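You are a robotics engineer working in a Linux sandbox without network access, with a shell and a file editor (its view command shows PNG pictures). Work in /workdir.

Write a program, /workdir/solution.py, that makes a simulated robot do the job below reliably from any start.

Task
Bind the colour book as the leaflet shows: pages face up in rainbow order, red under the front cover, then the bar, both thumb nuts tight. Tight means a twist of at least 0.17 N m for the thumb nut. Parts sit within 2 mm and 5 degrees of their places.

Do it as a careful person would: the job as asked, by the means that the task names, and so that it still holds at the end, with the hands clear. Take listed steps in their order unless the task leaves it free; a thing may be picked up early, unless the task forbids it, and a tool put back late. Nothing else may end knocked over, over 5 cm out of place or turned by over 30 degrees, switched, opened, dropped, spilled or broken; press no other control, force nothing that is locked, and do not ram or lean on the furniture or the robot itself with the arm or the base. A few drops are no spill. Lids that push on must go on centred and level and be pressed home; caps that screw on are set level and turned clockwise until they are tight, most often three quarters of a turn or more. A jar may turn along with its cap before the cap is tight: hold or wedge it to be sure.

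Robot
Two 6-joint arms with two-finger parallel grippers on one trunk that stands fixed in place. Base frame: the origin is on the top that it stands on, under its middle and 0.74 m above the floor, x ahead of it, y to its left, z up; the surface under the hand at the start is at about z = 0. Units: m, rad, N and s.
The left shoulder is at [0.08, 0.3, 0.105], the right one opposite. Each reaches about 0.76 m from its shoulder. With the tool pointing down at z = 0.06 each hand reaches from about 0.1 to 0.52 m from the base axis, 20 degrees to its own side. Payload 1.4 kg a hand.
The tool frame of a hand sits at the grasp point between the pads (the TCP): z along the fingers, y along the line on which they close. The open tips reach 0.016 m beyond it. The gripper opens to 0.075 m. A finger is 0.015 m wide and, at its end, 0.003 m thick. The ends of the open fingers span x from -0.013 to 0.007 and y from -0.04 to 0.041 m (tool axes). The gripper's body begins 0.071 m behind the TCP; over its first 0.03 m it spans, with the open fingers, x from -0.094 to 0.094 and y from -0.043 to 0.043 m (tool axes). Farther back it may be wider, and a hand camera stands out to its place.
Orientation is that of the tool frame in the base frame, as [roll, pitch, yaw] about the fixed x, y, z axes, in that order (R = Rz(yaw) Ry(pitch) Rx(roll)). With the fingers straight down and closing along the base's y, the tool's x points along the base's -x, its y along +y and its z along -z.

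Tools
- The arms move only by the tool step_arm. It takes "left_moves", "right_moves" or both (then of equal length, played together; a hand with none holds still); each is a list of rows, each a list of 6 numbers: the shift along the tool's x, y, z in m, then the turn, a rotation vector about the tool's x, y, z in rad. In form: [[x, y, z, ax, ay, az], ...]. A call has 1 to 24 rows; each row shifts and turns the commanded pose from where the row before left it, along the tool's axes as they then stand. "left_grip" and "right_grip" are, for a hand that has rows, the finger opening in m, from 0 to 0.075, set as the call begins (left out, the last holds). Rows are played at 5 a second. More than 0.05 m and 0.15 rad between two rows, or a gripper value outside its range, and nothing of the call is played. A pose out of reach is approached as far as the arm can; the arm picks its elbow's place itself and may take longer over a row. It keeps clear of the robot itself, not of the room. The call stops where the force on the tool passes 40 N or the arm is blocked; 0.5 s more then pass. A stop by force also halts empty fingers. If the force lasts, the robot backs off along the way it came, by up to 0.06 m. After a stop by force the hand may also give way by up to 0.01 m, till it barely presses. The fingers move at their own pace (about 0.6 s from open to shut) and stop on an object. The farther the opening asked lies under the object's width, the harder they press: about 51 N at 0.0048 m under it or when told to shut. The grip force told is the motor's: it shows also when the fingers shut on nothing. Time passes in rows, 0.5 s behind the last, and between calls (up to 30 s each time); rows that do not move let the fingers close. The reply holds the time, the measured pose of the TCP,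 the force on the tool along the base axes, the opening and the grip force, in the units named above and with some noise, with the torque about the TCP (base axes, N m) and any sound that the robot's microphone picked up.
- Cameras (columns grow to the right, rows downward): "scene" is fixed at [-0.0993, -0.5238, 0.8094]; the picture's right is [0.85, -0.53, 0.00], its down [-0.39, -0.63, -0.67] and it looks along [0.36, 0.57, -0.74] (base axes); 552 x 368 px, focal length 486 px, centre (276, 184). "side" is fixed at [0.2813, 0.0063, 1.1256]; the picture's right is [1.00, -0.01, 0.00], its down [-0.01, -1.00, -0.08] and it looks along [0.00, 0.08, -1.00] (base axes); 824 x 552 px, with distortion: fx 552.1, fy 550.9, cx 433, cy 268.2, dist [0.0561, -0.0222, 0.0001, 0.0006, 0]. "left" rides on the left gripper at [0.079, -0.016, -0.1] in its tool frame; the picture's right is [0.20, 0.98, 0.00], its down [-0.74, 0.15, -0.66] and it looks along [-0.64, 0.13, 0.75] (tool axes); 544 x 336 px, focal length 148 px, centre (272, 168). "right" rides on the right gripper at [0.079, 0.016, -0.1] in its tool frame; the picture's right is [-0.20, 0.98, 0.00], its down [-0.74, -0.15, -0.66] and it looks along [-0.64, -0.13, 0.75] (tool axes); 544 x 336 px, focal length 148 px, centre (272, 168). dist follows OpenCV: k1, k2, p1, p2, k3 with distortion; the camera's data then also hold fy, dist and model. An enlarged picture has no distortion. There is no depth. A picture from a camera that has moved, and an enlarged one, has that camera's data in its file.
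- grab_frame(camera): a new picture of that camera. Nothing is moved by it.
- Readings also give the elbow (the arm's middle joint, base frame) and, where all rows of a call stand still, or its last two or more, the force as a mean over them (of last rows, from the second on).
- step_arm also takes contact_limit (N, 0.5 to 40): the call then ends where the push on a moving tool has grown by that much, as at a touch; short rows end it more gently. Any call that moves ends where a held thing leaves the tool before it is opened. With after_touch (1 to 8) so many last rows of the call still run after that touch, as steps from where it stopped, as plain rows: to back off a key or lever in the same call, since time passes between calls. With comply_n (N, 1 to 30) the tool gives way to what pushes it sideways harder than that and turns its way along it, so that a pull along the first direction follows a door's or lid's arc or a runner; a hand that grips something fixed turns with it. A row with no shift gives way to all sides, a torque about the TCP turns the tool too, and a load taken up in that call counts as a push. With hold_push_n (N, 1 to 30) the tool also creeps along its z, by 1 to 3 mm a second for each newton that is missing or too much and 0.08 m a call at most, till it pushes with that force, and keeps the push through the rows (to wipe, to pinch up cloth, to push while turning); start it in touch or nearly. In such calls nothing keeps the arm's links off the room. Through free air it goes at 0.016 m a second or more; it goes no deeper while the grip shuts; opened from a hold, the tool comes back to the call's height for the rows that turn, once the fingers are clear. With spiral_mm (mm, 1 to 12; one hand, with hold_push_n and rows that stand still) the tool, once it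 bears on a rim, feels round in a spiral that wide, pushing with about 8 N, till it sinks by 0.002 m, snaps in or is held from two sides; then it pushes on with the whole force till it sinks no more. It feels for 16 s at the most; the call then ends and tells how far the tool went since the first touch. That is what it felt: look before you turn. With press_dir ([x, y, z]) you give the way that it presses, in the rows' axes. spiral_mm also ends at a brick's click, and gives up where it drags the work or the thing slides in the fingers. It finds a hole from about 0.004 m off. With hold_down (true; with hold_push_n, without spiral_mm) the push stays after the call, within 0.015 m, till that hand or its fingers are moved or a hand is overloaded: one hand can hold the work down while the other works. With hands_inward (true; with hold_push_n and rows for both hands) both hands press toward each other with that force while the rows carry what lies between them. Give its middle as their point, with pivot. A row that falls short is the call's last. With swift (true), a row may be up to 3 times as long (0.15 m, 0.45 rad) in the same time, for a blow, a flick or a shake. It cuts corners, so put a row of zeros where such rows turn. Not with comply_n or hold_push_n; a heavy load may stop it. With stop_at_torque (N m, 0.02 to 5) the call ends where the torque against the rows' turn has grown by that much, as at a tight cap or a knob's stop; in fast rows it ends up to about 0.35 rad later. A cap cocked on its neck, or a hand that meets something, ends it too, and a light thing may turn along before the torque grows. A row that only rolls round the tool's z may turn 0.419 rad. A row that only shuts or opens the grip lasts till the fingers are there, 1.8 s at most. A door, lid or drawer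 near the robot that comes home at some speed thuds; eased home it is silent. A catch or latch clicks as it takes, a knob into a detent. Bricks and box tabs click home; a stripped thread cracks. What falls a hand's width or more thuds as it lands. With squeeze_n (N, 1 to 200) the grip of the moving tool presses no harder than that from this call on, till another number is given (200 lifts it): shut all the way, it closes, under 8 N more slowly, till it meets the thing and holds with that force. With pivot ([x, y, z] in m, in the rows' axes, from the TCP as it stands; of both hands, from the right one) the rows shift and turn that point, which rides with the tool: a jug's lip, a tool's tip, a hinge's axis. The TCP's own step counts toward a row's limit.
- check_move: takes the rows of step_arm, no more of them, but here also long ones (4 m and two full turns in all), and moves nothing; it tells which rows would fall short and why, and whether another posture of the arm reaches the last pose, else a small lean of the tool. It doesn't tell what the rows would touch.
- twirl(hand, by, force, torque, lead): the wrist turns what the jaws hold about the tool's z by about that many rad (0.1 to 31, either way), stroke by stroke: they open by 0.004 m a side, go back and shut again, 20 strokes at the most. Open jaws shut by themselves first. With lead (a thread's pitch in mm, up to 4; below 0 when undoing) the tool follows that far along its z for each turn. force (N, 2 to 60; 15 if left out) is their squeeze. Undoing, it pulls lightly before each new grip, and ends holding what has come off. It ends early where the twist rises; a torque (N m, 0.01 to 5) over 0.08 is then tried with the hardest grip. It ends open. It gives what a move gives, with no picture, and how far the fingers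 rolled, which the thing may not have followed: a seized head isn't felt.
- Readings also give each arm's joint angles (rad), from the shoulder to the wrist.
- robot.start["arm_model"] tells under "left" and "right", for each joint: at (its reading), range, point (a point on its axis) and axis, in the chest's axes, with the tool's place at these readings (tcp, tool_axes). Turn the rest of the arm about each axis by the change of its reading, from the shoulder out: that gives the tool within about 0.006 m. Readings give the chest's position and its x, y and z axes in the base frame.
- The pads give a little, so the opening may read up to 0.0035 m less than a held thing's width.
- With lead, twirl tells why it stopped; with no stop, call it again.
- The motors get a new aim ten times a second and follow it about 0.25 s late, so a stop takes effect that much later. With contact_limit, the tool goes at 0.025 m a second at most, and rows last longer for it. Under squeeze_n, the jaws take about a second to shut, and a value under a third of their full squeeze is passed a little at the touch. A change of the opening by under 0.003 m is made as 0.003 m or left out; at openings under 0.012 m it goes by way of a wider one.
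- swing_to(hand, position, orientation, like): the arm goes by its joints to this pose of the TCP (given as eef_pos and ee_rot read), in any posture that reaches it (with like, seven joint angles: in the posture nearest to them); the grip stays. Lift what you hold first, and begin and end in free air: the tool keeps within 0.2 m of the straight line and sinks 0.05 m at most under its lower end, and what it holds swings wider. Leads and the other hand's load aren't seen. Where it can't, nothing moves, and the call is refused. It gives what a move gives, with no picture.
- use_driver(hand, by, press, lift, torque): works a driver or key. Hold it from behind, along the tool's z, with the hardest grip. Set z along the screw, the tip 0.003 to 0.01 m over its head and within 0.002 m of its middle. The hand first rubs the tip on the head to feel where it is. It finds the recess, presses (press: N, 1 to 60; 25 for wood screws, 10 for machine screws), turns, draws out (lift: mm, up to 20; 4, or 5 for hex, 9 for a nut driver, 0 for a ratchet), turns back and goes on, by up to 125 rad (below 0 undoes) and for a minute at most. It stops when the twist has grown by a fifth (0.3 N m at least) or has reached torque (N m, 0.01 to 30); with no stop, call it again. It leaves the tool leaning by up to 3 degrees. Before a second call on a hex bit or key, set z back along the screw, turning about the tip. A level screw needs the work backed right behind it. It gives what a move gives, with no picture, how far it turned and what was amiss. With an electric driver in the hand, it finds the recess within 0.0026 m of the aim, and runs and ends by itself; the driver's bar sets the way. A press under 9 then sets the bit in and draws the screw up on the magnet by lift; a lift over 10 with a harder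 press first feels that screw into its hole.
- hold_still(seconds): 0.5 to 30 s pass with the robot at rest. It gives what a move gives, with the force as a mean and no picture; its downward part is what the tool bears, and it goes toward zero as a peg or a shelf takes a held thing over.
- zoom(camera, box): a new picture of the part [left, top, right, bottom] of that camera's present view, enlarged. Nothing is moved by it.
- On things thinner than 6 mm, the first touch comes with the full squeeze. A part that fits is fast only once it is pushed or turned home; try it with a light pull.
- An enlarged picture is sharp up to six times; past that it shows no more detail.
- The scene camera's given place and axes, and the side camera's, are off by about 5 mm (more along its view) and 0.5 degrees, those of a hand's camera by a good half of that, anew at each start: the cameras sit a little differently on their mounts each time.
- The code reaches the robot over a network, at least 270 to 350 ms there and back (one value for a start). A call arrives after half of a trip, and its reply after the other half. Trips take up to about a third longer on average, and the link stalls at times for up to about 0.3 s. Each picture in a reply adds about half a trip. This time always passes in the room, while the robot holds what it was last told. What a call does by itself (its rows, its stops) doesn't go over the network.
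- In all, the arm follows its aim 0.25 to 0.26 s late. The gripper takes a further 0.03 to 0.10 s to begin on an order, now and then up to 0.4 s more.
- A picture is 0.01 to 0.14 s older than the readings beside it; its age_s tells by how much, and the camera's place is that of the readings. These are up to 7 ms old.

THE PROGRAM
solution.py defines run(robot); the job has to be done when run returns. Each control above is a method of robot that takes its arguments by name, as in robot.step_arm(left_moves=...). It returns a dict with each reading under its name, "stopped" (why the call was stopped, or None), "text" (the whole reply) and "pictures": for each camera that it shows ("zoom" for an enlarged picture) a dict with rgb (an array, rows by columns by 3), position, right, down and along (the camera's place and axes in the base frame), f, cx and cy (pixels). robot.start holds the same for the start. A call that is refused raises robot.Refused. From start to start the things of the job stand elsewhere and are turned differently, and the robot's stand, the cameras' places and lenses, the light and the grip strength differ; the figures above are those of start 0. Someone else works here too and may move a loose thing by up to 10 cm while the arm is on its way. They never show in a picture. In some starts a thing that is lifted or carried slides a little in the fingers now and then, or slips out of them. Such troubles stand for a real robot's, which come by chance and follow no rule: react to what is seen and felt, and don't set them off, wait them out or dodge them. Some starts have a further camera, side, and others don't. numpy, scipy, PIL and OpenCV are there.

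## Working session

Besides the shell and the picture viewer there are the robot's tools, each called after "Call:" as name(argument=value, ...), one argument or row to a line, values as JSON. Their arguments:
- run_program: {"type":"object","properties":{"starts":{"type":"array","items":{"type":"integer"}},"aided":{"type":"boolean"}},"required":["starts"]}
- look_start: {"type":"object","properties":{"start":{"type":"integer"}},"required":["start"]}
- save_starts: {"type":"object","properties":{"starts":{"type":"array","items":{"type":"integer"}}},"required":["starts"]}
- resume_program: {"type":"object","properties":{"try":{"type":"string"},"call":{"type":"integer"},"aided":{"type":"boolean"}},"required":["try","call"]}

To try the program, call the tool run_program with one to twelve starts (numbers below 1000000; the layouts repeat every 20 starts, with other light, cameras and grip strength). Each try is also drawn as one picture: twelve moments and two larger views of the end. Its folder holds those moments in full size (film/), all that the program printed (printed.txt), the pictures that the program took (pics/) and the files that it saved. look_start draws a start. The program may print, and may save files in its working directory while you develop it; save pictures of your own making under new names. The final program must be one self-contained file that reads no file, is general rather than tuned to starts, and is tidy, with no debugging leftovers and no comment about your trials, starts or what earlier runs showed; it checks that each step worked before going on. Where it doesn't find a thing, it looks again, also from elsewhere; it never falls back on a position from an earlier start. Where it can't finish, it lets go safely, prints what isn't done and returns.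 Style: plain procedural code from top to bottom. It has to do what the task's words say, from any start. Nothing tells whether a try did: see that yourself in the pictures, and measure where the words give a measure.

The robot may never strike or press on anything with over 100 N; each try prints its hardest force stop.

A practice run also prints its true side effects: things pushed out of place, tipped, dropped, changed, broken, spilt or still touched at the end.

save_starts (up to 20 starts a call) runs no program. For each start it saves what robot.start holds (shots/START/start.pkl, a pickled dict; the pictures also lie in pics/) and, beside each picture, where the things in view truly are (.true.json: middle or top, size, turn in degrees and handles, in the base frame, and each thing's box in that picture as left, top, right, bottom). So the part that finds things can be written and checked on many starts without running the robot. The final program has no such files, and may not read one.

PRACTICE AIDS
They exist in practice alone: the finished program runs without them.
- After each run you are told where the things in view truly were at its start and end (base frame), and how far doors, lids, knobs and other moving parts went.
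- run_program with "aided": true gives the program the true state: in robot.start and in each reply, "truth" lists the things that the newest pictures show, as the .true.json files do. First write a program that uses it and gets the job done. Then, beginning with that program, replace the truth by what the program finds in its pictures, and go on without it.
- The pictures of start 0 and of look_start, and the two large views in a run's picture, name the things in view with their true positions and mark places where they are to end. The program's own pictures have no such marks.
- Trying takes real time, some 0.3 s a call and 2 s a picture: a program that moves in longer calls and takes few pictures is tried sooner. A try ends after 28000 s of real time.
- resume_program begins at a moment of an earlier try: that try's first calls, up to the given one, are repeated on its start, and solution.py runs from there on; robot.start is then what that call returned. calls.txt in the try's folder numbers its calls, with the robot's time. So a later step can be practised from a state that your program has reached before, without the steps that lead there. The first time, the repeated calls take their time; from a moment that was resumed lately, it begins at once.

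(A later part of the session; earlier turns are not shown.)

```bash
cd /workdir; cat dev/vis.py
```

```text
# ---------------------------------------------------------------- outlines
# A part's frame sits in the middle of its top face: x along it, y toward its holes, z up.
# An outline is an array of rows: a point, the edge's direction there, the number of the edge.

def line(a, b, number, step=3 * MM):
    a, b = np.array(a, float), np.array(b, float)
    n = max(2, int(norm(b - a) / step))
    t = (np.arange(n)[:, None] + 0.5) / n
    return np.c_[a + t * (b - a), np.tile((b - a) / norm(b - a), (n, 1)), np.full(n, number)]


def arc(centre, radius, number, n=14, middle=0.0, span=2 * np.pi):
    a = middle + span * ((np.arange(n) + 0.5) / n - 0.5)
    c, s, z = np.cos(a), np.sin(a), np.zeros(n)
    return np.c_[np.c_[c, s, z] * radius + centre, -s, c, z, z + number]


def kind_of(name):
    return name if name in SIZE else name.split()[-1]


def symmetries(kind):
    """The turns that leave a part as it is."""
    n = {'bar': 2, 'nut': NUT_FLATS}.get(kind, 1)
    return [level([0, 0, 0], 2 * np.pi * i / n) for i in range(n)]


def holes(kind):
    if kind == 'nut':
        return np.zeros((1, 3))
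    y = 0.0 if kind == 'bar' else HOLE_Y
    return np.array([[-HOLE_X, y, 0], [HOLE_X, y, 0]])


def outline(kind, eye):
    """The edges of a part as seen from a point in its frame."""
    length, width, height = SIZE[kind]
    if kind == 'nut':
        corners = arc([0, 0, 0], width / 2, 0, NUT_FLATS, np.pi / 2)[:, :3]
        edges = [arc([0, 0, 0], BORE_RADIUS, 4, 12)]
        for a, b in zip(corners, np.roll(corners, -1, axis=0)):
            edges.append(line(a, b, 0, 1.8 * MM))
            if (eye - (a + b) / 2) @ (a + b) > 0.2 * norm(eye[:2]) * width:
                edges.append(line(a - [0, 0, NUT_WHEEL], b - [0, 0, NUT_WHEEL], 1, 1.8 * MM))
        return np.vstack(edges)
    corners = np.array([[-1, -1], [1, -1], [1, 1], [-1, 1], [-1, -1]]) * [length / 2, width / 2]
    edges = []
    for i in range(4):
        a, b = corners[i], corners[i + 1]
        z = -height if (b - a)[1] * (eye[0] - a[0]) > (b - a)[0] * (eye[1] - a[1]) else 0
        edges.append(line([*a, z], [*b, z], i, (2 if i % 2 else 4) * MM))
    if kind != 'back cover':
        edges += [arc(centre, HOLE_RADIUS, 4 + i) for i, centre in enumerate(holes(kind))]
    return np.vstack(edges)


def post_outline(eye, length):
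    """The edges of some length of the posts' tips, as seen from a point in the back cover's frame."""
    edges = []
    for i, foot in enumerate(holes('back cover')):
        tip = foot + [0, 0, POST_LENGTH]
        to_eye = eye - tip
        across = np.cross([0, 0, 1], to_eye) / norm(to_eye[:2]) * POST_RADIUS
        shoulder, away = tip - [0, 0, CHAMFER], np.arctan2(-to_eye[1], -to_eye[0])
        edges.append(arc(tip, TIP_RADIUS, 10 + i, 20))
        steep = (POST_RADIUS - TIP_RADIUS) * to_eye[2] / (CHAMFER * norm(to_eye[:2]))
        hidden = np.arccos(min(1.0, steep))
        edges += [arc(shoulder, POST_RADIUS, 12 + i, 8 if hidden < 0.8 else 2, away + side * (hidden + np.pi / 2) / 2,
                      np.pi / 2 - hidden) for side in (-1, 1)]
        edges += [line(shoulder + across * side, tip + across * side - [0, 0, length], 14 + i, 0.9 * MM)
                  for side in (-1, 1) if length > 2 * CHAMFER]
    return np.vstack(edges)


def solid_of(kind, T):
    length, width, height = SIZE[kind]
    if kind == 'nut':
        rim = arc([0, 0, 0], width / 2, 0, 16)[:, :2]
    else:
        rim = [(x * length / 2, y * width / 2) for x in (-1, 1) for y in (-1, 1)]
    return apply(T, [[x, y, z] for x, y in rim for z in (0, -height)])


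def finger_outline(width):
    corners = FINGER + [0, width / 2, 0]
    return [corners * [1, side, 1] for side in (-1, 1)]


# ---------------------------------------------------------------- pictures

def camera_of(picture):
    U, _, V = np.linalg.svd(np.c_[picture['right'], picture['down'], picture['along']])
    return pose(U @ V, picture['position'])


def project(view, X):
    P = apply(inv(view['camera']), X)
    return P[..., :2] / np.maximum(P[..., 2:], 0.005) * view['f'] + view['centre']


def sample(image, uv):
    flat = uv.reshape(-1, uv.shape[-2], 2).astype(np.float32).clip(-9999, 9999)
    out = cv2.remap(image, flat, None, cv2.INTER_LINEAR)
    return out.reshape(uv.shape[:-1] + image.shape[2:])


def make_view(picture, camera, tool=None, width=0.0):
    """A picture with the pose of its camera, and the part of it that the gripper leaves clear."""
    rgb = np.asarray(picture['rgb'], np.float32)
    view = dict(rgb=rgb, camera=camera, tool=tool, f=picture['f'], fields={},
                centre=np.array([picture['cx'], picture['cy']]) - 0.5)
    view['image'] = cv2.GaussianBlur(rgb @ OPPONENT, (0, 0), 0.7)
    view['clear'] = np.pad(np.ones(np.subtract(rgb.shape[:2], 4), np.float32), 2)
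    return view if tool is None else without(view, [apply(tool, solid) for solid in finger_outline(width) + [PALM]])


def without(view, solids, margin=3):
    """The same view, less what some convex solids hide."""
    hidden = np.zeros(view['clear'].shape, np.uint8)
    for solid in solids:
        corners = project(view, solid).clip(-9999, 9999).round().astype(np.int32)
        cv2.fillPoly(hidden, [cv2.convexHull(corners)], 1)
    hidden = cv2.dilate(hidden, np.ones((2 * margin + 1, 2 * margin + 1)))
    return dict(view, clear=view['clear'] * (1 - hidden), fields={})


def through_hole(view, kind, T, hole):
    """The same view, less all that doesn't show through one hole of a part."""
    clear = view['clear']
    for z in (0, -SIZE[kind][2]):
        rim = project(view, apply(T, arc(holes(kind)[hole] + [0, 0, z], HOLE_RADIUS - 0.3 * MM, 0, 24)[:, :3]))
        clear = clear * cv2.fillPoly(np.zeros_like(clear), [rim.round().astype(np.int32)], 1)
    return dict(view, clear=clear, fields={})


def edge_field(image):
    """Thin edges as vectors of doubled angle, of length 1 where the edge is plain to see."""
    gx, gy = cv2.Sobel(image, -1, 1, 0) / 8, cv2.Sobel(image, -1, 0, 1) / 8
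    z = ((gx + 1j * gy) ** 2).sum(2)
    g, angle = np.sqrt(np.abs(z)), np.angle(z) / 2
    grid = np.dstack(np.meshgrid(np.arange(g.shape[1]), np.arange(g.shape[0])))
    normal = np.dstack([np.cos(angle), np.sin(angle)])
    ridge = (g >= sample(g, grid + normal)) & (g >= sample(g, grid - normal))
    strength = ridge * g ** 2 / (g ** 2 + FAINT_EDGE ** 2)
    return (np.dstack([np.cos(2 * angle), np.sin(2 * angle)]) * strength[..., None]).astype(np.float32)


def blurred_field(view, blur):
    fields = view['fields']
    if 0 not in fields:
        fields[0] = edge_field(view['image']) * view['clear'][..., None]
    if blur not in fields:
        fields[blur] = cv2.GaussianBlur(fields[0], (0, 0), blur) * (blur * 2.5)
    return fields[blur]


def normals_at(view, X, along):
    uv = project(view, X)
    t = project(view, X + along * 1e-4) - uv
    return uv, t[..., ::-1] * [-1, 1] / (norm(t, axis=-1, keepdims=True) + 1e-12)


def match(view, edges, T, offsets, blur):
    """How well an outline lies on the picture's edges at each of many offsets from a pose."""
    R = Rotation.from_rotvec(offsets[:, 3:]).as_matrix() @ T[:3, :3]
    X = edges[:, :3] @ R.transpose(0, 2, 1) + (T[:3, 3] + offsets[:, :3])[:, None]
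    uv, n = normals_at(view, X, edges[:, 3:6] @ R.transpose(0, 2, 1))
    z = sample(blurred_field(view, blur), uv)
    fit = z[..., 0] * (n[..., 0] ** 2 - n[..., 1] ** 2) + z[..., 1] * 2 * n[..., 0] * n[..., 1]
    return (fit.clip(-0.2, 1) + 0.3 * (1 - sample(view['clear'], uv))).mean(1)


def eye_in(view, T):
    return apply(inv(T), view['camera'][:3, 3])


def pixel_size(view, T):
    return apply(inv(view['camera']), T[:3, 3])[2] / view['f']


def search(view, edges, T, spread):
    """A random search, from coarse to fine, for the pose near T that fits an outline best."""
    rng = np.random.default_rng(0)
    spread = np.asarray(spread, float)
    reach = max(spread[:3].max(), spread[3:].max() * np.abs(edges[:, :3]).max() / 2) / pixel_size(view, T)
    offsets = rng.normal(size=(1200, 6)) * spread
    offsets[0] = 0
    for step in range(9):
        blur = min((1, 1.5, 2, 3, 4, 6), key=lambda b: abs(b - reach * 0.4 * 0.7 ** step))
        score = match(view, edges, T, offsets, blur) - 0.003 * ((offsets / (spread + 1e-9)) ** 2).sum(1)
        best = offsets[np.argsort(-score)[:30]]
        noise = (best[rng.integers(30, size=300)] - best[rng.integers(30, size=300)]) * 0.4
        noise += rng.normal(size=(300, 6)) * spread * 0.3 * 0.7 ** step
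        offsets = np.vstack([best, best[rng.integers(30, size=300)] + noise])
    return moved(T, offsets[0])


def edge_hits(view, edges, T, reach):
    """For each point of an outline: its pixel, its normal, how far off the edge is, and how sure that is."""
    uv, n = normals_at(view, apply(T, edges[:, :3]), edges[:, 3:6] @ T[:3, :3].T)
    s = np.arange(-reach - 0.75, reach + 0.76, 0.25)
    across = uv[:, None] + n[:, None] * s[:, None]
    along = n[:, None, ::-1] * [-0.7, 0.7]
    profile = sum(sample(view['image'], across + k * along) for k in (-1, 0, 1)) / 3
    g = norm(profile[:, 4:] - profile[:, :-4], axis=2)
    g, s = (g[:, :-2] + 2 * g[:, 1:-1] + g[:, 2:]) / 4, s[3:-3]
    peaks = (g[:, 1:-1] >= g[:, :-2]) & (g[:, 1:-1] >= g[:, 2:])
    k = (peaks * g[:, 1:-1] * np.exp(-0.5 * (s[1:-1] / reach * 1.5) ** 2)).argmax(1)
    rows = np.arange(len(g))
    a, b, c = g[rows, k], g[rows, k + 1], g[rows, k + 2]
    offset = s[k + 1] + 0.125 * ((a - c) / (a - 2 * b + c - 1e-6)).clip(-1, 1)
    clear = sample(view['clear'], uv) > 0.99
    return uv, n, offset, clear * peaks[rows, k] * b ** 2 / (b ** 2 + FAINT_EDGE ** 2), clear


def refine(view, edges, T, prior, spread, reaches=(3, 2, 2, 1.5)):
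    """Fits an outline to a fraction of a pixel."""
    stiffness = np.diag(1 / (np.asarray(spread) + 1e-7) ** 2)
    for reach in reaches:
        uv, n, offset, weight, clear = edge_hits(view, edges, T, reach)
        J = np.array([((project(view, apply(moved(T, d), edges[:, :3])) - uv) * n).sum(1) / 1e-5
                      for d in np.eye(6) * 1e-5]).T
        d = np.zeros(6)
        for _ in range(5):
            w = weight / (1 + ((J @ d - offset) / (reach / 4)) ** 2) / EDGE_NOISE ** 2
            information = J.T @ (J * w[:, None])
            d = np.linalg.solve(information + stiffness, J.T @ (w * offset) + stiffness @ gap(prior, T))
        T = moved(T, d)
    return dict(pose=T, information=information, numbers=edges[:, 6], clear=clear,
                hits=weight * (np.abs(J @ d - offset) < 1.0))


def support(fit, *numbers, least=5):
    """The share of some edges that was found, of what was in view; None if too little was in view."""
    chosen = np.isin(fit['numbers'], numbers) & fit['clear']
    return float(fit['hits'][chosen].mean()) if chosen.sum() >= least else None
```

```bash
cd /workdir; cat dev/det.py
```

```text
# ---------------------------------------------------------------- finding parts

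def candidates(view, kind, height, count):
    """Level poses at which a part's outline shows in the picture, laid flat as seen from above."""
    cell = (1.0 if kind == 'nut' else 1.5) * MM
    centre = view['camera'][:2, 3] + 0.13 * view['camera'][:2, 2]
    xs, ys = (np.arange(c - 0.26, c + 0.26, cell) for c in centre)
    ground = np.dstack([*np.meshgrid(xs, ys), np.full((len(ys), len(xs)), height)])
    uv = project(view, ground)
    clear = cv2.erode(sample(view['clear'], uv), np.ones((3, 3)))
    field = cv2.GaussianBlur(edge_field(sample(view['image'], uv)) * clear[..., None], (0, 0), 1.5) * 3.75
    edges = outline(kind, np.array([0, 0, 1.0]))
    edges = edges[edges[:, 6] != 1] if kind == 'nut' else edges[edges[:, 6] < 4]
    yaws = [0.0] if kind == 'nut' else np.arange(-90, 90, 3) * DEG
    r = int(np.abs(edges[:, :2]).max() * 1.1 / cell) + 2
    scores = []
    for yaw in yaws:
        col, row = (apply(level([0, 0, 0], yaw), edges[:, :3])[:, :2] / cell + r).round().astype(int).T
        angle = 2 * (np.arctan2(edges[:, 4], edges[:, 3]) + yaw + np.pi / 2)
        kernel = np.zeros((2, 2 * r + 1, 2 * r + 1), np.float32)
        kernel[:, row, col] = np.array([np.cos(angle), np.sin(angle)]) / len(edges)
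        scores.append(sum(cv2.filter2D(field[..., i], -1, kernel[i], borderType=cv2.BORDER_CONSTANT)
                          for i in range(2)))
    best, which = np.max(scores, 0), np.argmax(scores, 0)
    peaks = np.argwhere((best == cv2.dilate(best, np.ones((11, 11)))) & (best > 0.22))
    peaks = sorted(map(tuple, peaks), key=lambda at: -best[at])[:count]
    return [level(ground[at], yaws[which[at]]) for at in peaks]


def colours_at(view, T, points):
    uv = project(view, apply(T, points))
    return sample(view['rgb'], uv)[sample(view['clear'], uv) > 0.99]


def hole_contrast(view, kind, T):
    """How plainly the less plain of a part's holes shows at a pose."""
    contrasts = []
    for centre in holes(kind):
        inner, outer = (colours_at(view, T, arc(centre, r, 0, 12)[:, :3]) for r in (1.8 * MM, 6.2 * MM))
        if min(len(inner), len(outer)) > 8:
            around = np.median(outer, 0)
            contrasts.append((norm(inner - around, axis=1).mean() - norm(outer - around, axis=1).mean())
                             / (norm(around) + 40))
    return min(contrasts, default=0.0)


def face_colour(view, kind, T):
    """Hue in degrees, saturation and brightness of the plain strip that carries the holes."""
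    if kind == 'nut':
        points = arc([0, 0, 0], 8 * MM, 0, 24)[:, :3]
    else:
        xs = np.r_[-0.069, -0.062, np.linspace(-0.036, 0.036, 9), 0.062, 0.069]
        points = np.array([[x, holes(kind)[0, 1] + y, 0] for x in xs for y in (-4 * MM, 4 * MM)])
    colours = colours_at(view, T, points)
    colour = np.median(colours, 0) if len(colours) else np.zeros(3)
    return cv2.cvtColor(colour.reshape(1, 1, 3).astype(np.float32) / 255, cv2.COLOR_RGB2HSV)[0, 0]


def colour_gap(a, b):
    return np.hypot(wrap((a[0] - b[0]) * DEG) / (30 * DEG) * (a[1] + b[1]), 3 * (a[1] - b[1]))


def nearest_colour(colour, colours):
    return min(colours, key=lambda name: colour_gap(colour, colours[name]))


def navy(colour):
    return 205 < colour[0] < 262 and colour[2] < 0.55


def measure(view, kind, guess, spread, turnable=True):
    """Fits a part near a guessed pose. A page is turned end for end if its holes show on the other side."""
    spread = np.r_[spread[:5], 0.2] if kind == 'nut' else spread
    edges = outline(kind, eye_in(view, guess))
    T = search(view, edges if kind in ('nut', 'bar') else edges[edges[:, 6] < 4], guess, spread)
    if turnable and kind in ('page', 'front cover'):
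        if hole_contrast(view, kind, T @ HALF_TURN) > hole_contrast(view, kind, T) + 0.04:
            T, guess = T @ HALF_TURN, guess @ HALF_TURN
    fit = refine(view, outline(kind, eye_in(view, T)), T, guess, spread)
    sides = [support(fit, i, least=8) for i in range(2 if kind == 'nut' else 4)]
    return dict(fit, kind=kind, view=view, sides=sorted(side for side in sides if side is not None),
                holes=hole_contrast(view, kind, fit['pose']), colour=face_colour(view, kind, fit['pose']))


def sound(fit, least=0.5, mean=0.75):
    """Whether enough of a part's outline was found to rely on the fit."""
    sides = fit['sides']
    return len(sides) >= (2 if fit['kind'] == 'nut' else 3) and sides[0] >= least and np.mean(sides) >= mean


def measure_posts(view, book, spread, which=(0, 1), length=0.0095):
    """Fits the posts' tips near a guessed pose of the back cover. Tells for each post how much of it was found."""
    edges = post_outline(eye_in(view, book), length)
    edges = edges[np.isin(edges[:, 6] % 2, which)]
    fit = refine(view, edges, search(view, edges, book, spread), book, spread)
    return dict(fit, found=[support(fit, 10 + i, 12 + i, 14 + i) or 0.0 for i in (0, 1)])
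```

```bash
cd /workdir; cat dev/arm.py
```

```text
# ---------------------------------------------------------------- the arms
# An arm's errors are its joints' offsets, their play, a shift and turn of its base, and one of its camera.
# 'way' tells for each joint which way it last moved, since both play and friction depend on that.

def make_arm(robot, hand):
    start = robot.start
    model, chest = start['arm_model'][hand], np.array(start['chest position'])
    axes = np.array(model['axis'])[JOINTS]
    U, _, V = np.linalg.svd(np.array(model['tool_axes']).T)
    arm = dict(robot=robot, hand=hand, side=1 if hand == 'left' else -1, zero=np.array(model['at'])[JOINTS],
               axes=axes / norm(axes, axis=1)[:, None], points=np.array(model['point'])[JOINTS] + chest,
               limits=np.array(model['range'])[JOINTS].T, tip=pose(U @ V, model['tcp'] + chest),
               errors=ERROR_MEAN.copy(), way=np.zeros(6), lag=FRICTION.copy(), sightings=[], marks=[], load=None,
               twists=[])
    take_reading(arm, start)
    lose_aim(arm)
    arm['given mount'] = arm['mount'] = inv(arm['read']) @ camera_of(start['pictures'][hand])
    return arm


def forward(arm, q):
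    """The tool's pose at these joint angles, and its Jacobian."""
    T, axes, points = np.eye(4), [], []
    for axis, point, angle in zip(arm['axes'], arm['points'], q - arm['zero']):
        axes.append(T[:3, :3] @ axis)
        points.append(apply(T, point))
        R = turn(axis * angle)
        T = T @ pose(R, point - R @ point)
    T = T @ arm['tip']
    return T, np.c_[np.cross(axes, T[:3, 3] - points), axes].T


def inverse(arm, T, q):
    """The joint angles near q for a pose, or None."""
    for _ in range(25):
        here, J = forward(arm, q)
        miss = gap(T, here)
        if np.abs(miss).max() < 1e-6:
            return q
        step = np.linalg.solve(J.T @ J + 1e-6 * np.eye(6), J.T @ miss)
        q = q + step * min(1, 0.4 / np.abs(step).max())
    return None


def tool_of(arm, q=None, way=0):
    """Where the tool truly is, now or at other joint readings."""
    q, way = (arm['q'], arm['way']) if q is None else (q, way)
    offset, play, base, _ = arm['errors'].reshape(4, 6)
    return moved(np.eye(4), base) @ forward(arm, q + offset + play * way)[0]


def slack(arm, q):
    return -1.0 if q is None else min((q - arm['limits'][0]).min(), (arm['limits'][1] - q).min())


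def joints_for(arm, T, near=None):
    """The joint readings, play aside, that truly bring the tool to a pose; None if it is out of reach."""
    if near is None:
        near, bearing = arm['zero'].copy(), bearing_of(arm, T)
        near[[0, 5]] = np.array([bearing, wrap(yaw_of(T @ HALF_TURN) - bearing)]) * np.sign(arm['axes'][[0, 5], 2])
    offset, _, base, _ = arm['errors'].reshape(4, 6)
    q = inverse(arm, inv(moved(np.eye(4), base)) @ T, near + offset)
    return None if q is None or slack(arm, q - offset) < 0.03 else q - offset


def bearing_of(arm, T):
    x, y, _ = T[:3, 3] - arm['points'][0]
    return np.arctan2(y, x)


def room_at(arm, *poses):
    """How far the joints stay from their stops at some poses and at travel height over them."""
    return min(slack(arm, joints_for(arm, P)) for T in poses for P in (T, raised(T)))


def raised(T):
    return shift(z=max(0, TRAVEL_HEIGHT - T[2, 3])) @ T


def pointing_down(lean=0.0):
    """The tool's axes over a level part, its fingers leaning along the part's length."""
    return pose(np.diag([-1.0, 1.0, -1.0]) @ turn([0, -lean, 0]))


def take_reading(arm, reply):
    hand = arm['hand']
    arm['read'] = pose(Rotation.from_euler('xyz', reply[hand + '_ee_rot']).as_matrix(), reply[hand + '_eef_pos'])
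    rough = np.array(reply[hand + '_joint angles'])[JOINTS]
    fine = inverse(arm, arm['read'], rough)
    arm['q'], arm['width'] = rough if fine is None else fine, reply[hand + '_width']
    arm['twist'] = reply[hand + '_ft_torque'][2]


def lose_aim(arm):
    """After a stop the robot's own aim is known only roughly, until it is set anew."""
    arm['aim'], arm['aims'], arm['aim known'] = arm['read'], arm['q'], False


def set_aim(arm):
    rotation = Rotation.from_matrix(arm['read'][:3, :3]).as_euler('xyz')
    arm['aim'], arm['aims'] = arm['read'], arm['q']
    try:
        take_reading(arm, arm['robot'].swing_to(hand=arm['hand'], position=arm['aim'][:3, 3].tolist(),
                                                orientation=rotation.tolist()))
        arm['aim known'] = True
    except arm['robot'].Refused:
        pass


def command(arm, aims, rest=1, **options):
    """Leads the arm's aim through these joint angles. Tells whether it got through without a stop.

    The robot ignores very small changes of its aim. So the last aim is left and taken up again, within the elbow's
    friction, where that moves nothing.
    """
    rows = []
    if aims and rest:
        aims = aims + [aims[-1] - np.eye(6)[2] * np.copysign(0.01, arm['way'][2]), aims[-1]]
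    for q in aims:
        start, d = arm['aim'], gap(forward(arm, q)[0], arm['aim'])
        n = int(max(norm(d[:3]) / 0.048, norm(d[3:]) / 0.145)) + 1
        for i in range(1, n + 1):
            row = gap(inv(arm['aim']) @ moved(start, d * i / n), np.eye(4)).round(4)
            arm['aim'], arm['aims'] = arm['aim'] @ moved(np.eye(4), row), q
            rows.append(row.tolist())
    rows += [[0.0] * 6] * rest
    for i in range(0, len(rows), 24):
        reply = arm['robot'].step_arm(**{arm['hand'] + '_moves': rows[i:i + 24]}, **options)
        take_reading(arm, reply)
        if reply['stopped']:
            lose_aim(arm)
            return False
    return True


def lead(arm, way):
    """How far friction holds each joint behind its aim when it moves one way or the other."""
    return arm['lag'].mean(0) + way * (arm['lag'][1] - arm['lag'][0]) / 2


def follow(arm, path, learn=True, push=0.0, **options):
    """Goes along joint angles, aiming ahead of each by as much as friction and play hold that joint back.

    With a push, it aims farther by as much as the joints give when the tool presses down with that force.
    """
    play, way, run, aims = arm['errors'][6:12], arm['way'], np.zeros(6), []
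    anchor = arm['q'] + play * way
    for q in path:
        moving = np.abs(q - anchor) > 0.002
        now = np.where(moving, np.sign(q - anchor), way)
        run = run * (now == way) + moving * np.abs(q - anchor)
        way, anchor = now, np.where(moving, q, anchor)
        aims.append(q - play * way + lead(arm, way * (run > 0)) - push * forward(arm, q)[1][2] / STIFFNESS)
    arm['way'] = way
    through = command(arm, aims, **options)
    if learn and through and arm['aim known']:
        joints = np.flatnonzero(run > 0.015)
        sides = (way > 0).astype(int)[joints]
        arm['lag'][sides, joints] += 0.3 * (aims[-1] - arm['q'] - lead(arm, way))[joints].clip(-0.008, 0.008)
    return through


def straight(arm, q, T, step):
    """The joint angles on a straight line from q to a true pose, as far as the arm reaches."""
    path, here = [q], tool_of(arm, q)
    d = gap(T, here)
    n = max(2, int(max(norm(d[:3]) / step, norm(d[3:]) / 0.13)) + 1)
    for i in range(1, n + 1):
        q = joints_for(arm, moved(here, d * i / n), path[-1])
        path.append(path[-1] if q is None else q)
    return path[1:]


def move(arm, *poses, step=0.02, **options):
    path = [arm['q'] + arm['errors'][6:12] * arm['way']]
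    for T in poses:
        path += straight(arm, path[-1], T, step)
    return follow(arm, path[1:], **options)


def rise(arm):
    here = tool_of(arm)
    through = here[2, 3] > TRAVEL_HEIGHT - 0.012 or move(arm, raised(here), learn=False)
    if through and not arm['aim known']:
        set_aim(arm)
    return through


def travel(arm, T, *further, **options):
    """Takes the tool over everything on the table to a pose, and then on along straight lines."""
    goal = joints_for(arm, raised(T))
    if goal is None or not rise(arm):
        return False
    start, heights = arm['q'], (tool_of(arm)[2, 3], raised(T)[2, 3])
    n = max(2, int(max(np.abs(goal - start).max() / 0.11, abs(goal - start)[[0, 5]].sum() / 0.18)) + 1)
    path = []
    for share in np.arange(1, n + 1) / n:
        q = start + share * (goal - start)
        on_way = tool_of(arm, q)
        on_way[2, 3] = np.interp(share, (0, 1), heights)
        even = joints_for(arm, on_way, q)
        path.append(q if even is None else even)
    for pose_after in ((T,) if T[2, 3] < TRAVEL_HEIGHT else ()) + further:
        path += straight(arm, path[-1], pose_after, 0.015)
    return follow(arm, path, **options)


def edge_of_friction(arm, way):
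    """An aim at which the joints are just short of moving some way, and those with no way are at rest."""
    return arm['q'] + lead(arm, way) - way * FRICTION_MARGIN


def lower_shoulder(arm, depth):
    """Lowers the tool by the shoulder alone, so that the other joints stay stuck where they are."""
    shoulder = np.eye(6)[1]
    change = shoulder * depth / -forward(arm, arm['q'])[1][2, 1]
    start, arm['way'] = arm['q'] + lead(arm, shoulder), np.where(shoulder, 1.0, arm['way'])
    return command(arm, [start + change * share for share in (0, 0.35, 0.7, 1)])


def grip(arm, width, rest=3, **options):
    return command(arm, [], rest, **{arm['hand'] + '_grip': float(width)}, **options)


def viewpoint(arm, reach, bearing, heading):
    bearing, heading = arm['side'] * bearing * DEG, arm['side'] * heading * DEG
    x, y = arm['points'][0, :2] + reach * np.array([np.cos(bearing), np.sin(bearing)])
    return level([x, y, 0.12], heading) @ pointing_down(0.1)


def park(arm):
    home = viewpoint(arm, 0.26, 25, 25)
    return norm(gap(tool_of(arm), home)[:3]) < 0.03 or travel(arm, home, rest=0)


def make_way(arms, arm):
    for other in arms:
        if other is not arm:
            park(other)


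# ---------------------------------------------------------------- the hands' cameras

def mount_of(arm):
    return moved(np.eye(4), arm['errors'][18:]) @ arm['mount']


def camera_at(arm):
    return (tool_of(arm) @ mount_of(arm))[:3, 3]


def look(arm, points=None, border=10):
    """A picture from the hand: the whole view, or enlarged round some points."""
    robot, hand = arm['robot'], arm['hand']
    if points is None:
        picture = robot.grab_frame(camera=hand)['pictures'][hand]
    else:
        whole = robot.start['pictures'][hand]
        size = np.array(whole['rgb'].shape[1::-1])
        lens = dict(camera=tool_of(arm) @ mount_of(arm), f=whole['f'], centre=[whole['cx'], whole['cy']])
        uv = project(lens, points).clip(0, size)
        share = np.clip(((np.ptp(uv, axis=0) + 2 * border) / size).max(), 1 / 6, 1)
        corner = np.clip((uv.min(0) + uv.max(0) - share * size) / 2, 0, size * (1 - share))
        box = np.r_[corner, corner + share * size].round().astype(int).tolist()
        picture = robot.zoom(camera=hand, box=box)['pictures']['zoom']
    q = inverse(arm, camera_of(picture) @ inv(arm['given mount']), arm['q'])
    arm['q'] = arm['q'] if q is None else q
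    tool = tool_of(arm)
    return dict(make_view(picture, tool @ mount_of(arm), tool, arm['width']), q=arm['q'], way=arm['way'])


def past_load(arm, view):
    """A view less what the part in the hand hides."""
    load = arm['load']
    return view if load is None else without(view, [solid_of(load['kind'], view['tool'] @ load['pose'])], 2)


def finger_edges(width, eye):
    edges = []
    for corners in finger_outline(width):
        inner_seen = (eye[1] - corners[3, 1]) * corners[3, 1] < 0
        for i, (n, a, b) in enumerate(FINGER_EDGES[:5 if inner_seen else 3]):
            d = corners[i + 1] - corners[i]
            edges += [np.r_[corners[i] + t * d, d / norm(d), 0] for t in np.linspace(a, b, n)]
    return np.array(edges)


def calibrate_mount(arm):
    """Finds from the fingers' outline where the camera sits on the hand."""
    view = look(arm, apply(tool_of(arm), [[0, -0.075, -0.02], [0, 0.075, -0.02], [0, 0, 0.02], [-0.03, 0, -0.02]]), 6)
    view['clear'][2:-2, 2:-2] = 1
    tool, spread = view['tool'], [3 * MM] * 3 + [0] * 3
    edges = finger_edges(arm['width'], eye_in(view, tool))
    fit = refine(view, edges, search(view, edges, tool, spread), tool, spread)
    if support(fit, 0) < 0.75:
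        return False
    arm['mount'] = inv(fit['pose']) @ tool @ arm['mount']
    return True


def carried(a, b):
    """Turns a shift and turn at point a into the same motion at point b."""
    A = np.eye(6)
    A[:3, 3:] = np.cross(np.eye(3), b - a).T
    return A


def calibrate(arm, rounds=5):
    """Finds the arm's errors that make all sightings of level, resting parts agree."""
    n = 24 + 3 * len(arm['marks'])
    for _ in range(rounds):
        stiffness = np.r_[ERROR_SPREAD ** -2, np.ones(n - 24)]
        H, b = np.diag(stiffness), -stiffness * np.r_[arm['errors'] - ERROR_MEAN, np.zeros(n - 24)]
        offset, play, base, _ = arm['errors'].reshape(4, 6)
        for sighting in arm['sightings']:
            q, way, k = sighting['q'], sighting['way'], sighting['mark']
            tool, J, mark = tool_of(arm, q, way), forward(arm, q + offset)[1], arm['marks'][k]['pose']
            A = np.zeros((6, n))
            A[:, :24] = np.c_[J, J * way, carried(np.zeros(3), tool[:3, 3]), np.kron(np.eye(2), tool[:3, :3])]
            tie = 1 / ((4 * MM) ** 2 * len(arm['sightings']))
            H += tie * A[:3].T @ A[:3]
            b -= tie * A[:3].T @ (tool - forward(arm, q)[0])[:3, 3]
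            A = carried(tool[:3, 3], mark[:3, 3]) @ A
            A[[0, 1, 5], 24 + 3 * k + np.arange(3)] = -1
            miss = gap(tool @ mount_of(arm) @ sighting['seen'], mark)
            W = sighting['weight'] / (1 + miss @ sighting['weight'] @ miss / 20)
            H += A.T @ W @ A
            b -= A.T @ W @ miss
        step = np.linalg.solve(H, b)
        arm['errors'] = arm['errors'] + step[:24]
        for mark, (x, y, yaw) in zip(arm['marks'], step[24:].reshape(-1, 3)):
            mark['pose'] = moved(mark['pose'], np.array([x, y, 0, 0, 0, yaw]))


def note_sighting(arm, fit):
    """Keeps a sighting of a part that lies where it was laid out, as a mark for the calibration."""
    kind, T, view = fit['kind'], fit['pose'], fit['view']
    same = [k for k, mark in enumerate(arm['marks']) if mark['kind'] == kind and distance(mark['pose'], T) < 0.022]
    if not same:
        height = LAID_OUT_ON[kind] + SIZE[kind][2]
        arm['marks'].append(dict(kind=kind, pose=level([*T[:2, 3], height], yaw_of(T)), colours=[]))
    k = same[0] if same else len(arm['marks']) - 1
    arm['marks'][k]['colours'].append(fit['colour'])
    if abs(wrap(yaw_of(T) - yaw_of(arm['marks'][k]['pose']))) > np.pi / 2:
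        T = T @ HALF_TURN
    floor = np.diag([0.3 * MM, 0.3 * MM, 0.4 * MM, 0.004, 0.004, 1e3 if kind == 'nut' else 0.001]) ** 2
    arm['sightings'].append(dict(q=view['q'], way=view['way'], mark=k, seen=inv(view['camera']) @ T,
                                 weight=inv(inv(fit['information'] + np.eye(6)) + floor)))
```

```bash
cd /workdir; cat dev/seek.py dev/nut.py
```

```text
# ---------------------------------------------------------------- keeping track of things
# The world holds where each loose part was last seen, the pose of the back cover as 'book', and what is on it.

def inspect(arm, kind, guess, spread=NEAR):
    """A close look at a part that lies near a guessed pose."""
    return measure(past_load(arm, look(arm, solid_of(kind, guess), 12)), kind, guess, spread)


def stack_height(world):
    return sum(SIZE[kind_of(name)][2] for name in world['stack'])


def seat(book, kind, height, post=0):
    """The pose of a part that sits on the posts, its underside at some height over the back cover."""
    x, y, _ = holes('back cover')[post] - holes(kind)[post * (kind != 'nut')]
    return book @ shift(x, y, height + SIZE[kind][2])


def tips_of(book):
    return apply(book, holes('back cover') + [0, 0, POST_LENGTH])


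def top_of(world):
    """The kind of the book's top layer, and its pose on the back cover."""
    kind = kind_of(world['stack'][-1]) if world['stack'] else 'back cover'
    return kind, seat(np.eye(4), kind, stack_height(world) - SIZE[kind][2])


def measure_top(arm, world, book, spread):
    """A close look at the book's top layer, past the nuts that are on it."""
    kind, top = top_of(world)
    view = past_load(arm, look(arm, np.vstack([solid_of(kind, book @ top), tips_of(book)]), 12))
    nuts = [solid_of('nut', seat(book, 'nut', stack_height(world) + 0.004, post)) for post in world['nuts on']]
    return measure(without(view, nuts), kind, book @ top, spread, turnable=False)


def inspect_book(arm, world, book, spread=NEAR):
    """A close look at the book: fits its top layer, then its bare posts. Gives both fits, or None."""
    top = measure_top(arm, world, book, spread)
    if not sound(top, 0.4, 0.65):
        return None
    bare = [post for post in (0, 1) if post not in world['nuts on']]
    guess = levelled(top['pose']) @ inv(top_of(world)[1])
    if not bare:
        return top, dict(pose=guess)
    posts = measure_posts(top['view'], guess, np.array([MM, MM, 0.7 * MM, 0.006, 0.006, 0.01]), bare)
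    return (top, posts) if min(posts['found'][post] for post in bare) > 0.4 else None


def upright(book):
    """The back cover's pose, made level without moving the posts' tips."""
    return level(tips_of(book).mean(0), yaw_of(book)) @ shift(0, -HOLE_Y, -POST_LENGTH)


def note_book(world, book):
    """Enters where the book stands and how it is turned. Its height stays, since only a touch tells that well."""
    world['book'] = level([*upright(book)[:2, 3], world['book height']], yaw_of(book))


def covers(kind, T, point):
    return (np.abs(apply(inv(T), point)[:2]) < np.array(SIZE[kind][:2]) / 2 + 0.004).all()


def scan(arm, world, kinds):
    """The parts of some kinds that show from where the hand is, each confirmed in a close look."""
    view, found = past_load(arm, look(arm)), []
    for kind in kinds:
        height = SIZE['back cover'][2] + stack_height(world) if kind == 'book' else 0.012
        shape = 'page' if kind == 'book' else kind
        for guess in candidates(view, shape, height, 9 if shape == 'page' else 5):
            if any(covers(fit['kind'], fit['pose'], guess[:3, 3]) for fit in found):
                continue
            rough = measure(view, shape, guess, ROUGH)
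            if not sound(rough, 0.15, 0.5):
                continue
            if kind == 'book' or (kind == 'page' and not world['stack'] and navy(rough['colour'])):
                for way_round in (np.eye(4), HALF_TURN):
                    book = rough['pose'] @ way_round @ shift(z=-stack_height(world))
                    fits = inspect_book(arm, world, book, ROUGH)
                    if fits:
                        found.append(dict(fits[0], book=fits[1]['pose']))
                        break
                if fits or kind == 'book':
                    continue
            if (support(rough, 4) or 0) < 0.6 if kind == 'nut' else rough['holes'] < 0.03:
                continue
            fit = inspect(arm, kind, rough['pose'], ROUGH)
            if kind == 'page' and nearest_colour(fit['colour'], world['colours']) == 'front cover':
                fit = measure(fit['view'], 'front cover', fit['pose'], NEAR)
            if genuine(fit):
                found.append(fit)
    return found


def genuine(fit):
    """Whether a fit shows a part of the kit, and not some other outline."""
    if fit['kind'] == 'nut':
        return sound(fit) and (support(fit, 4) or 0) > 0.65 and 15 < fit['colour'][0] < 70
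    return sound(fit) and fit['holes'] > 0.08 and (support(fit, 4, 5) or 0) > 0.45


def survey(arm, world):
    """Looks over the arm's side of the table, and calibrates the arm by what it sees."""
    mounted = False
    for place in VIEWPOINTS[:SURVEYED]:
        if travel(arm, viewpoint(arm, *place)):
            mounted = mounted or calibrate_mount(arm)
            for fit in scan(arm, world, ('page', 'bar', 'nut')):
                note_sighting(arm, fit)
            calibrate(arm)
    park(arm)


def name_marks(arms, world):
    """Enters what the surveys found in the world, and tells the pages apart by their colours."""
    marks = []
    for mark in sorted((mark for arm in arms for mark in arm['marks']), key=lambda mark: -len(mark['colours'])):
        if all(distance(mark['pose'], other['pose']) > 0.022 for other in marks):
            marks.append(mark)
    for kind, names in (('back cover', ['book']), ('bar', ['bar']), ('nut', NUTS)):
        world.update(zip(names, (mark['pose'] for mark in marks if mark['kind'] == kind)))
    sheets = [mark for mark in marks if mark['kind'] in ('page', 'front cover')]
    world['boards'] = [mark['pose'] for mark in sheets]
    if sheets:
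        costs = np.array([[np.median([colour_gap(colour, reference) for colour in mark['colours']])
                           for reference in HUE_AND_SATURATION.values()] for mark in sheets])
        for row, column in zip(*linear_sum_assignment(costs ** 2)):
            name, seen = list(HUE_AND_SATURATION)[column], sheets[row]['colours']
            world[name] = sheets[row]['pose']
            world['colours'][name] = min(seen, key=lambda one: sum(colour_gap(one, other) for other in seen))


def is_part(fit, world, name):
    """Whether a fit shows the loose part of that name."""
    if kind_of(name) in ('bar', 'nut'):
        taken = tips_of(world['book'])[world['nuts on']] if world['nuts on'] else []
        return all(norm(tip - fit['pose'][:3, 3]) > 0.02 for tip in taken)
    return 'book' not in fit and nearest_colour(fit['colour'], world['colours']) == name


def strike(world, name, last):
    """Marks a thing as lost, and notes where to look for it first."""
    world.pop(name, None)
    world['last seen'][name] = last


def find(arms, world, name):
    """Looks for a part or the book, first round where it last was. Enters it in the world if it is found."""
    kind = 'book' if name == 'book' else 'page' if name == 'front cover' else kind_of(name)
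    places = [(arm, viewpoint(arm, *place)) for place in VIEWPOINTS for arm in arms]
    if name in world['last seen']:
        places.sort(key=lambda place: distance(place[1], world['last seen'][name]))
    for arm, T in places:
        make_way(arms, arm)
        if not travel(arm, T):
            continue
        for fit in scan(arm, world, [kind]):
            if name == 'book' or is_part(fit, world, name):
                if name == 'book':
                    note_book(world, fit['book'])
                else:
                    world[name] = resting(fit['pose'])
                return True
    return False


def resting(T):
    return levelled(T) if tilt_of(T) < 3.5 * DEG else T


# ---------------------------------------------------------------- the nuts
# A heading is the way that the hand faces while it points straight down.

def over_nut(nut, heading):
    return level(nut[:3, 3], heading) @ shift(z=FINGER[:, 2].max() - GRIP_DEPTH['nut']) @ pointing_down()


def heading_of(tool):
    return yaw_of(tool @ HALF_TURN)


def stroke_of(arm, nut):
    """The widest run of headings through which the arm can turn a nut, in clockwise order."""
    best, headings = [], []
    for heading in bearing_of(arm, nut) + np.arange(110, -111, -5) * DEG:
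        tool = over_nut(nut, heading)
        if slack(arm, joints_for(arm, tool)) < 0.07:
            headings = []
        elif room_at(arm, tool) > 0.09:
            headings = headings + [heading]
        best = max(best, headings, key=len)
    return best


def clear_heading(arm, book, post):
    """The heading at which the hand's camera best sees the bar past the fingers."""
    nut, to_other = seat(book, 'nut', POST_LENGTH, post), yaw_of(book) + np.pi * post
    headings = bearing_of(arm, nut) + np.arange(110, -111, -5) * DEG
    return min(headings, key=lambda heading: abs(np.cos(heading - to_other) + 0.3)
               - 0.1 * np.sin(heading - yaw_of(book)) + 9 * (room_at(arm, over_nut(nut, heading)) < 0.09))


def book_by_bar(arm, world, book, spread):
    """The book's pose as a close look at the bar tells it, or None."""
    fit = measure_top(arm, world, book, spread * LEVEL)
    return levelled(fit['pose']) @ inv(top_of(world)[1]) if sound(fit, 0.3, 0.7) else None


def sight_tip(arm, world, post):
    """Holds a nut over a post. Gives how far the tip stands from the middle of the bar's hole, or None."""
    heading = clear_heading(arm, world['book'], post)
    for _ in range(4):
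        before = world['book']
        travel(arm, nut_over(arm, before, POST_LENGTH + 0.022, post, heading) @ shift(-0.006))
        if check_load(arm) is None:
            return None
        book = book_by_bar(arm, world, before, ROUGH)
        if book is None:
            strike(world, 'book', before)
            return None
        note_book(world, book)
        if distance(book, before) < 0.003:
            view = past_load(arm, look(arm, tips_of(book)[[post]]))
            fit = measure_posts(view, book, np.array([MM, MM, 0, 0, 0, 0]), [post])
            return (fit['pose'] - book)[:3, 3].clip(-0.7 * MM, 0.7 * MM) * (fit['found'][post] > 0.6)
    return None


def nut_over(arm, book, height, post, heading):
    """The tool's pose at a heading that holds the nut level on a post's axis, at some height over the back cover."""
    nut = seat(book, 'nut', height, post)
    tool = nut @ inv(arm['load']['pose'])
    return turned_about(tool, nut[:3, 3], heading - heading_of(tool))


def turned_about(T, centre, angle):
    return level(centre, angle) @ shift(*-centre) @ T


def set_on(arm, world, post):
    """Lowers the nut in the hand till the post's tip is inside it."""
    offset = sight_tip(arm, world, post)
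    if offset is None:
        return False
    book, depth_error = world['book'], np.zeros(3)
    move(arm, nut_over(arm, book, POST_LENGTH + CLEARANCE + 1.5 * MM, post, heading_of(tool_of(arm))), step=0.006)

    def sight(arm, book):
        return book_by_bar(arm, world, book, NEAR * 0.6)

    for attempt in range(6):
        book = check_load(arm) and align(arm, book, sight, offset + depth_error + dither(2 * attempt), [post])
        if book is None or not lower_shoulder(arm, (mouths_of(arm) - tips_of(book))[post, 2] + LEAD_IN + 0.004):
            return False
        book = check_load(arm) and sight(arm, book)
        if book is None:
            return False
        tip = tips_of(book)[post]
        miss, ray = mouths_of(arm)[0] - tip, tip - camera_at(arm)
        if miss[2] < -0.65 * LEAD_IN:
            note_book(world, book)
            return norm(miss[:2]) < 0.003
        depth_error = ray * np.clip(miss[2], -1.5 * MM, 1.5 * MM) / ray[2]
    return False


def turn_nut(arm, tool, centre, start, end, press):
    """Turns the nut clockwise from one angle to another, pressing it down. Gives the twist felt, or None."""
    angles = np.linspace(start, end, int(end - start) + 2)[1:]
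    if not move(arm, *(turned_about(tool, centre, -angle) for angle in angles), learn=False, push=press, rest=3):
        return None
    arm['twists'].append(arm['twist'])
    return arm['twist'] - np.median(arm['twists'])


def release_nut(arm):
    move(arm, tool_of(arm), learn=False)
    let_go(arm)


def inspect_nut(arm, world, post):
    """Looks at the nut on a post. Gives its pose and its height over the bar, or None."""
    height = stack_height(world) + 0.003
    for spread in (NEAR * [1.5, 1.5, 2, 1, 1, 2], ROUGH * [2, 2, 1, 1, 1, 3]):
        before = world['book']
        travel(arm, raised(over_nut(seat(before, 'nut', height, post), clear_heading(arm, before, post))),
               **opening_for(arm, 'nut'))
        book = book_by_bar(arm, world, before, spread)
        if book is not None:
            note_book(world, book)
            fit = inspect(arm, 'nut', seat(book, 'nut', height, post), np.array([MM, MM, 2 * MM, 0.01, 0.01, 0]))
            if sound(fit):
                return levelled(fit['pose']), (fit['pose'] - seat(book, 'nut', stack_height(world), post))[2, 3]
    if book is None:
        strike(world, 'book', before)
    elif (support(measure_posts(fit['view'], book, np.array([MM, MM, 0, 0, 0, 0]), [post]), 14 + post) or 0) > 0.7:
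        world['nuts on'].remove(post)
    return None


def clear_of_bar(arm, height):
    """Whether the fingers hold the nut well, and stay clear of the bar when the nut is some height over it."""
    if check_load(arm) is None:
        return False
    depth = load_of(arm)[2, 3] - lowest_finger(tool_of(arm), arm['width'])
    return 0.004 < depth < SIZE['nut'][2] + max(height, 0) - 0.3 * MM


def give_stroke(arm, thread, span):
    """Turns the nut in the hand by up to some angle, in ever shorter steps as it seats and the twist grows."""
    tool, centre, turned, hard_steps = tool_of(arm), mouths_of(arm)[0], 0.0, 0
    while turned < span - 0.05 and hard_steps < 14:
        free = (thread['height'] - MM) / PITCH * 2 * np.pi
        step = np.clip((TOO_TIGHT - thread['twist']) / TWIST_PER_RAD, 0.05, 0.3)
        step = min(max(step, free), span - turned)
        press = PRESS + PRESS_PER_TWIST * max(thread['twist'], 0) + 2 * max(hard_steps - 6, 0)
        twist = turn_nut(arm, tool, centre, turned, turned + step, min(press, MOST_PRESS))
        if twist is None:
            return
        turned += step
        hard_steps += twist > FELT_TWIST
        thread.update(twist=twist, height=thread['height'] - step / (2 * np.pi) * PITCH)
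        if twist >= TIGHT:
            thread['tight'] = clear_of_bar(arm, 0)
            return


def screw_down(arm, world, post):
    """Runs the nut on a post down stroke by stroke, till it is tight. Tells whether it is seen seated then."""
    thread = world['threads'][post]
    for _ in range(60):
        seen = inspect_nut(arm, world, post)
        if seen is None:
            return False
        nut, height = seen
        if thread['tight'] and height < 1.5 * MM:
            return True
        thread.update(tight=False, height=np.clip(thread['height'], height - 1.5 * MM, height + 0.5 * MM))
        headings = stroke_of(arm, nut)
        if len(headings) < 4 or abs(wrap(yaw_of(world['book']) - thread['book yaw'])) > 25 * DEG:
            return False
        tool = over_nut(nut, headings[0])
        travel(arm, shift(z=0.002) @ tool, learn=False)
        if take(arm, 'nut', nut, tool) and clear_of_bar(arm, thread['height'] - 1.5 * MM):
            give_stroke(arm, thread, headings[0] - headings[-1])
        release_nut(arm)
    return False


def add_nut(arms, world, post):
    """Sets a nut on a post, with the arm that can turn it farthest there, and tightens it."""
    name = NUTS[len(world['nuts on']) - (post in world['nuts on'])]
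    for _ in range(8):
        busy = [arm for arm in arms if holding(arm)]
        if 'book' not in world and not find(busy or arms, world, 'book'):
            return False
        goal = seat(world['book'], 'nut', POST_LENGTH, post)
        arm = max(busy or arms, key=lambda arm: len(stroke_of(arm, goal)))
        if post not in world['nuts on']:
            if not busy and not fetch(arms, world, name, arm, goal):
                return False
            if not set_on(arm, world, post):
                back_off(arm, world, name)
                continue
            strike(world, name, goal)
            world['nuts on'].append(post)
            world['threads'][post] = {'height': POST_LENGTH - LEAD_IN - stack_height(world), 'twist': 0.0,
                                      'tight': False, 'book yaw': yaw_of(world['book'])}
            for end in stroke_of(arm, goal)[-1:]:
                bearing = bearing_of(arm, goal)
                give_stroke(arm, world['threads'][post], wrap(heading_of(tool_of(arm)) - bearing) + bearing - end)
            release_nut(arm)
        make_way(arms, arm)
        if screw_down(arm, world, post):
            return True
    return False


# ---------------------------------------------------------------- the job

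def bind(arms, world):
    steps = [(add_layer, name, name + ' on the posts') for name in LAYERS if name not in world['stack']]
    steps += [(add_nut, post, side + ' nut tight') for post, side in enumerate(('left', 'right'))
              if not world['threads'].get(post, {}).get('tight')]
    while steps and steps[0][0](arms, world, steps[0][1]):
        steps.pop(0)
    for arm in arms:
        if holding(arm):
            set_back(arm, free_spots(world, arm['load']['kind'])[0])
        park(arm)
    print('Not done: ' + ', '.join(step[2] for step in steps) if steps else 'The book is bound.')


def run(robot):
    arms = [make_arm(robot, 'left'), make_arm(robot, 'right')]
    world = {'stack': [], 'nuts on': [], 'threads': {}, 'last seen': {}, 'colours': dict(HUE_AND_SATURATION),
             'book height': SIZE['back cover'][2]}
    for arm in arms[::-1]:
        survey(arm, world)
    name_marks(arms, world)
    bind(arms, world)
```

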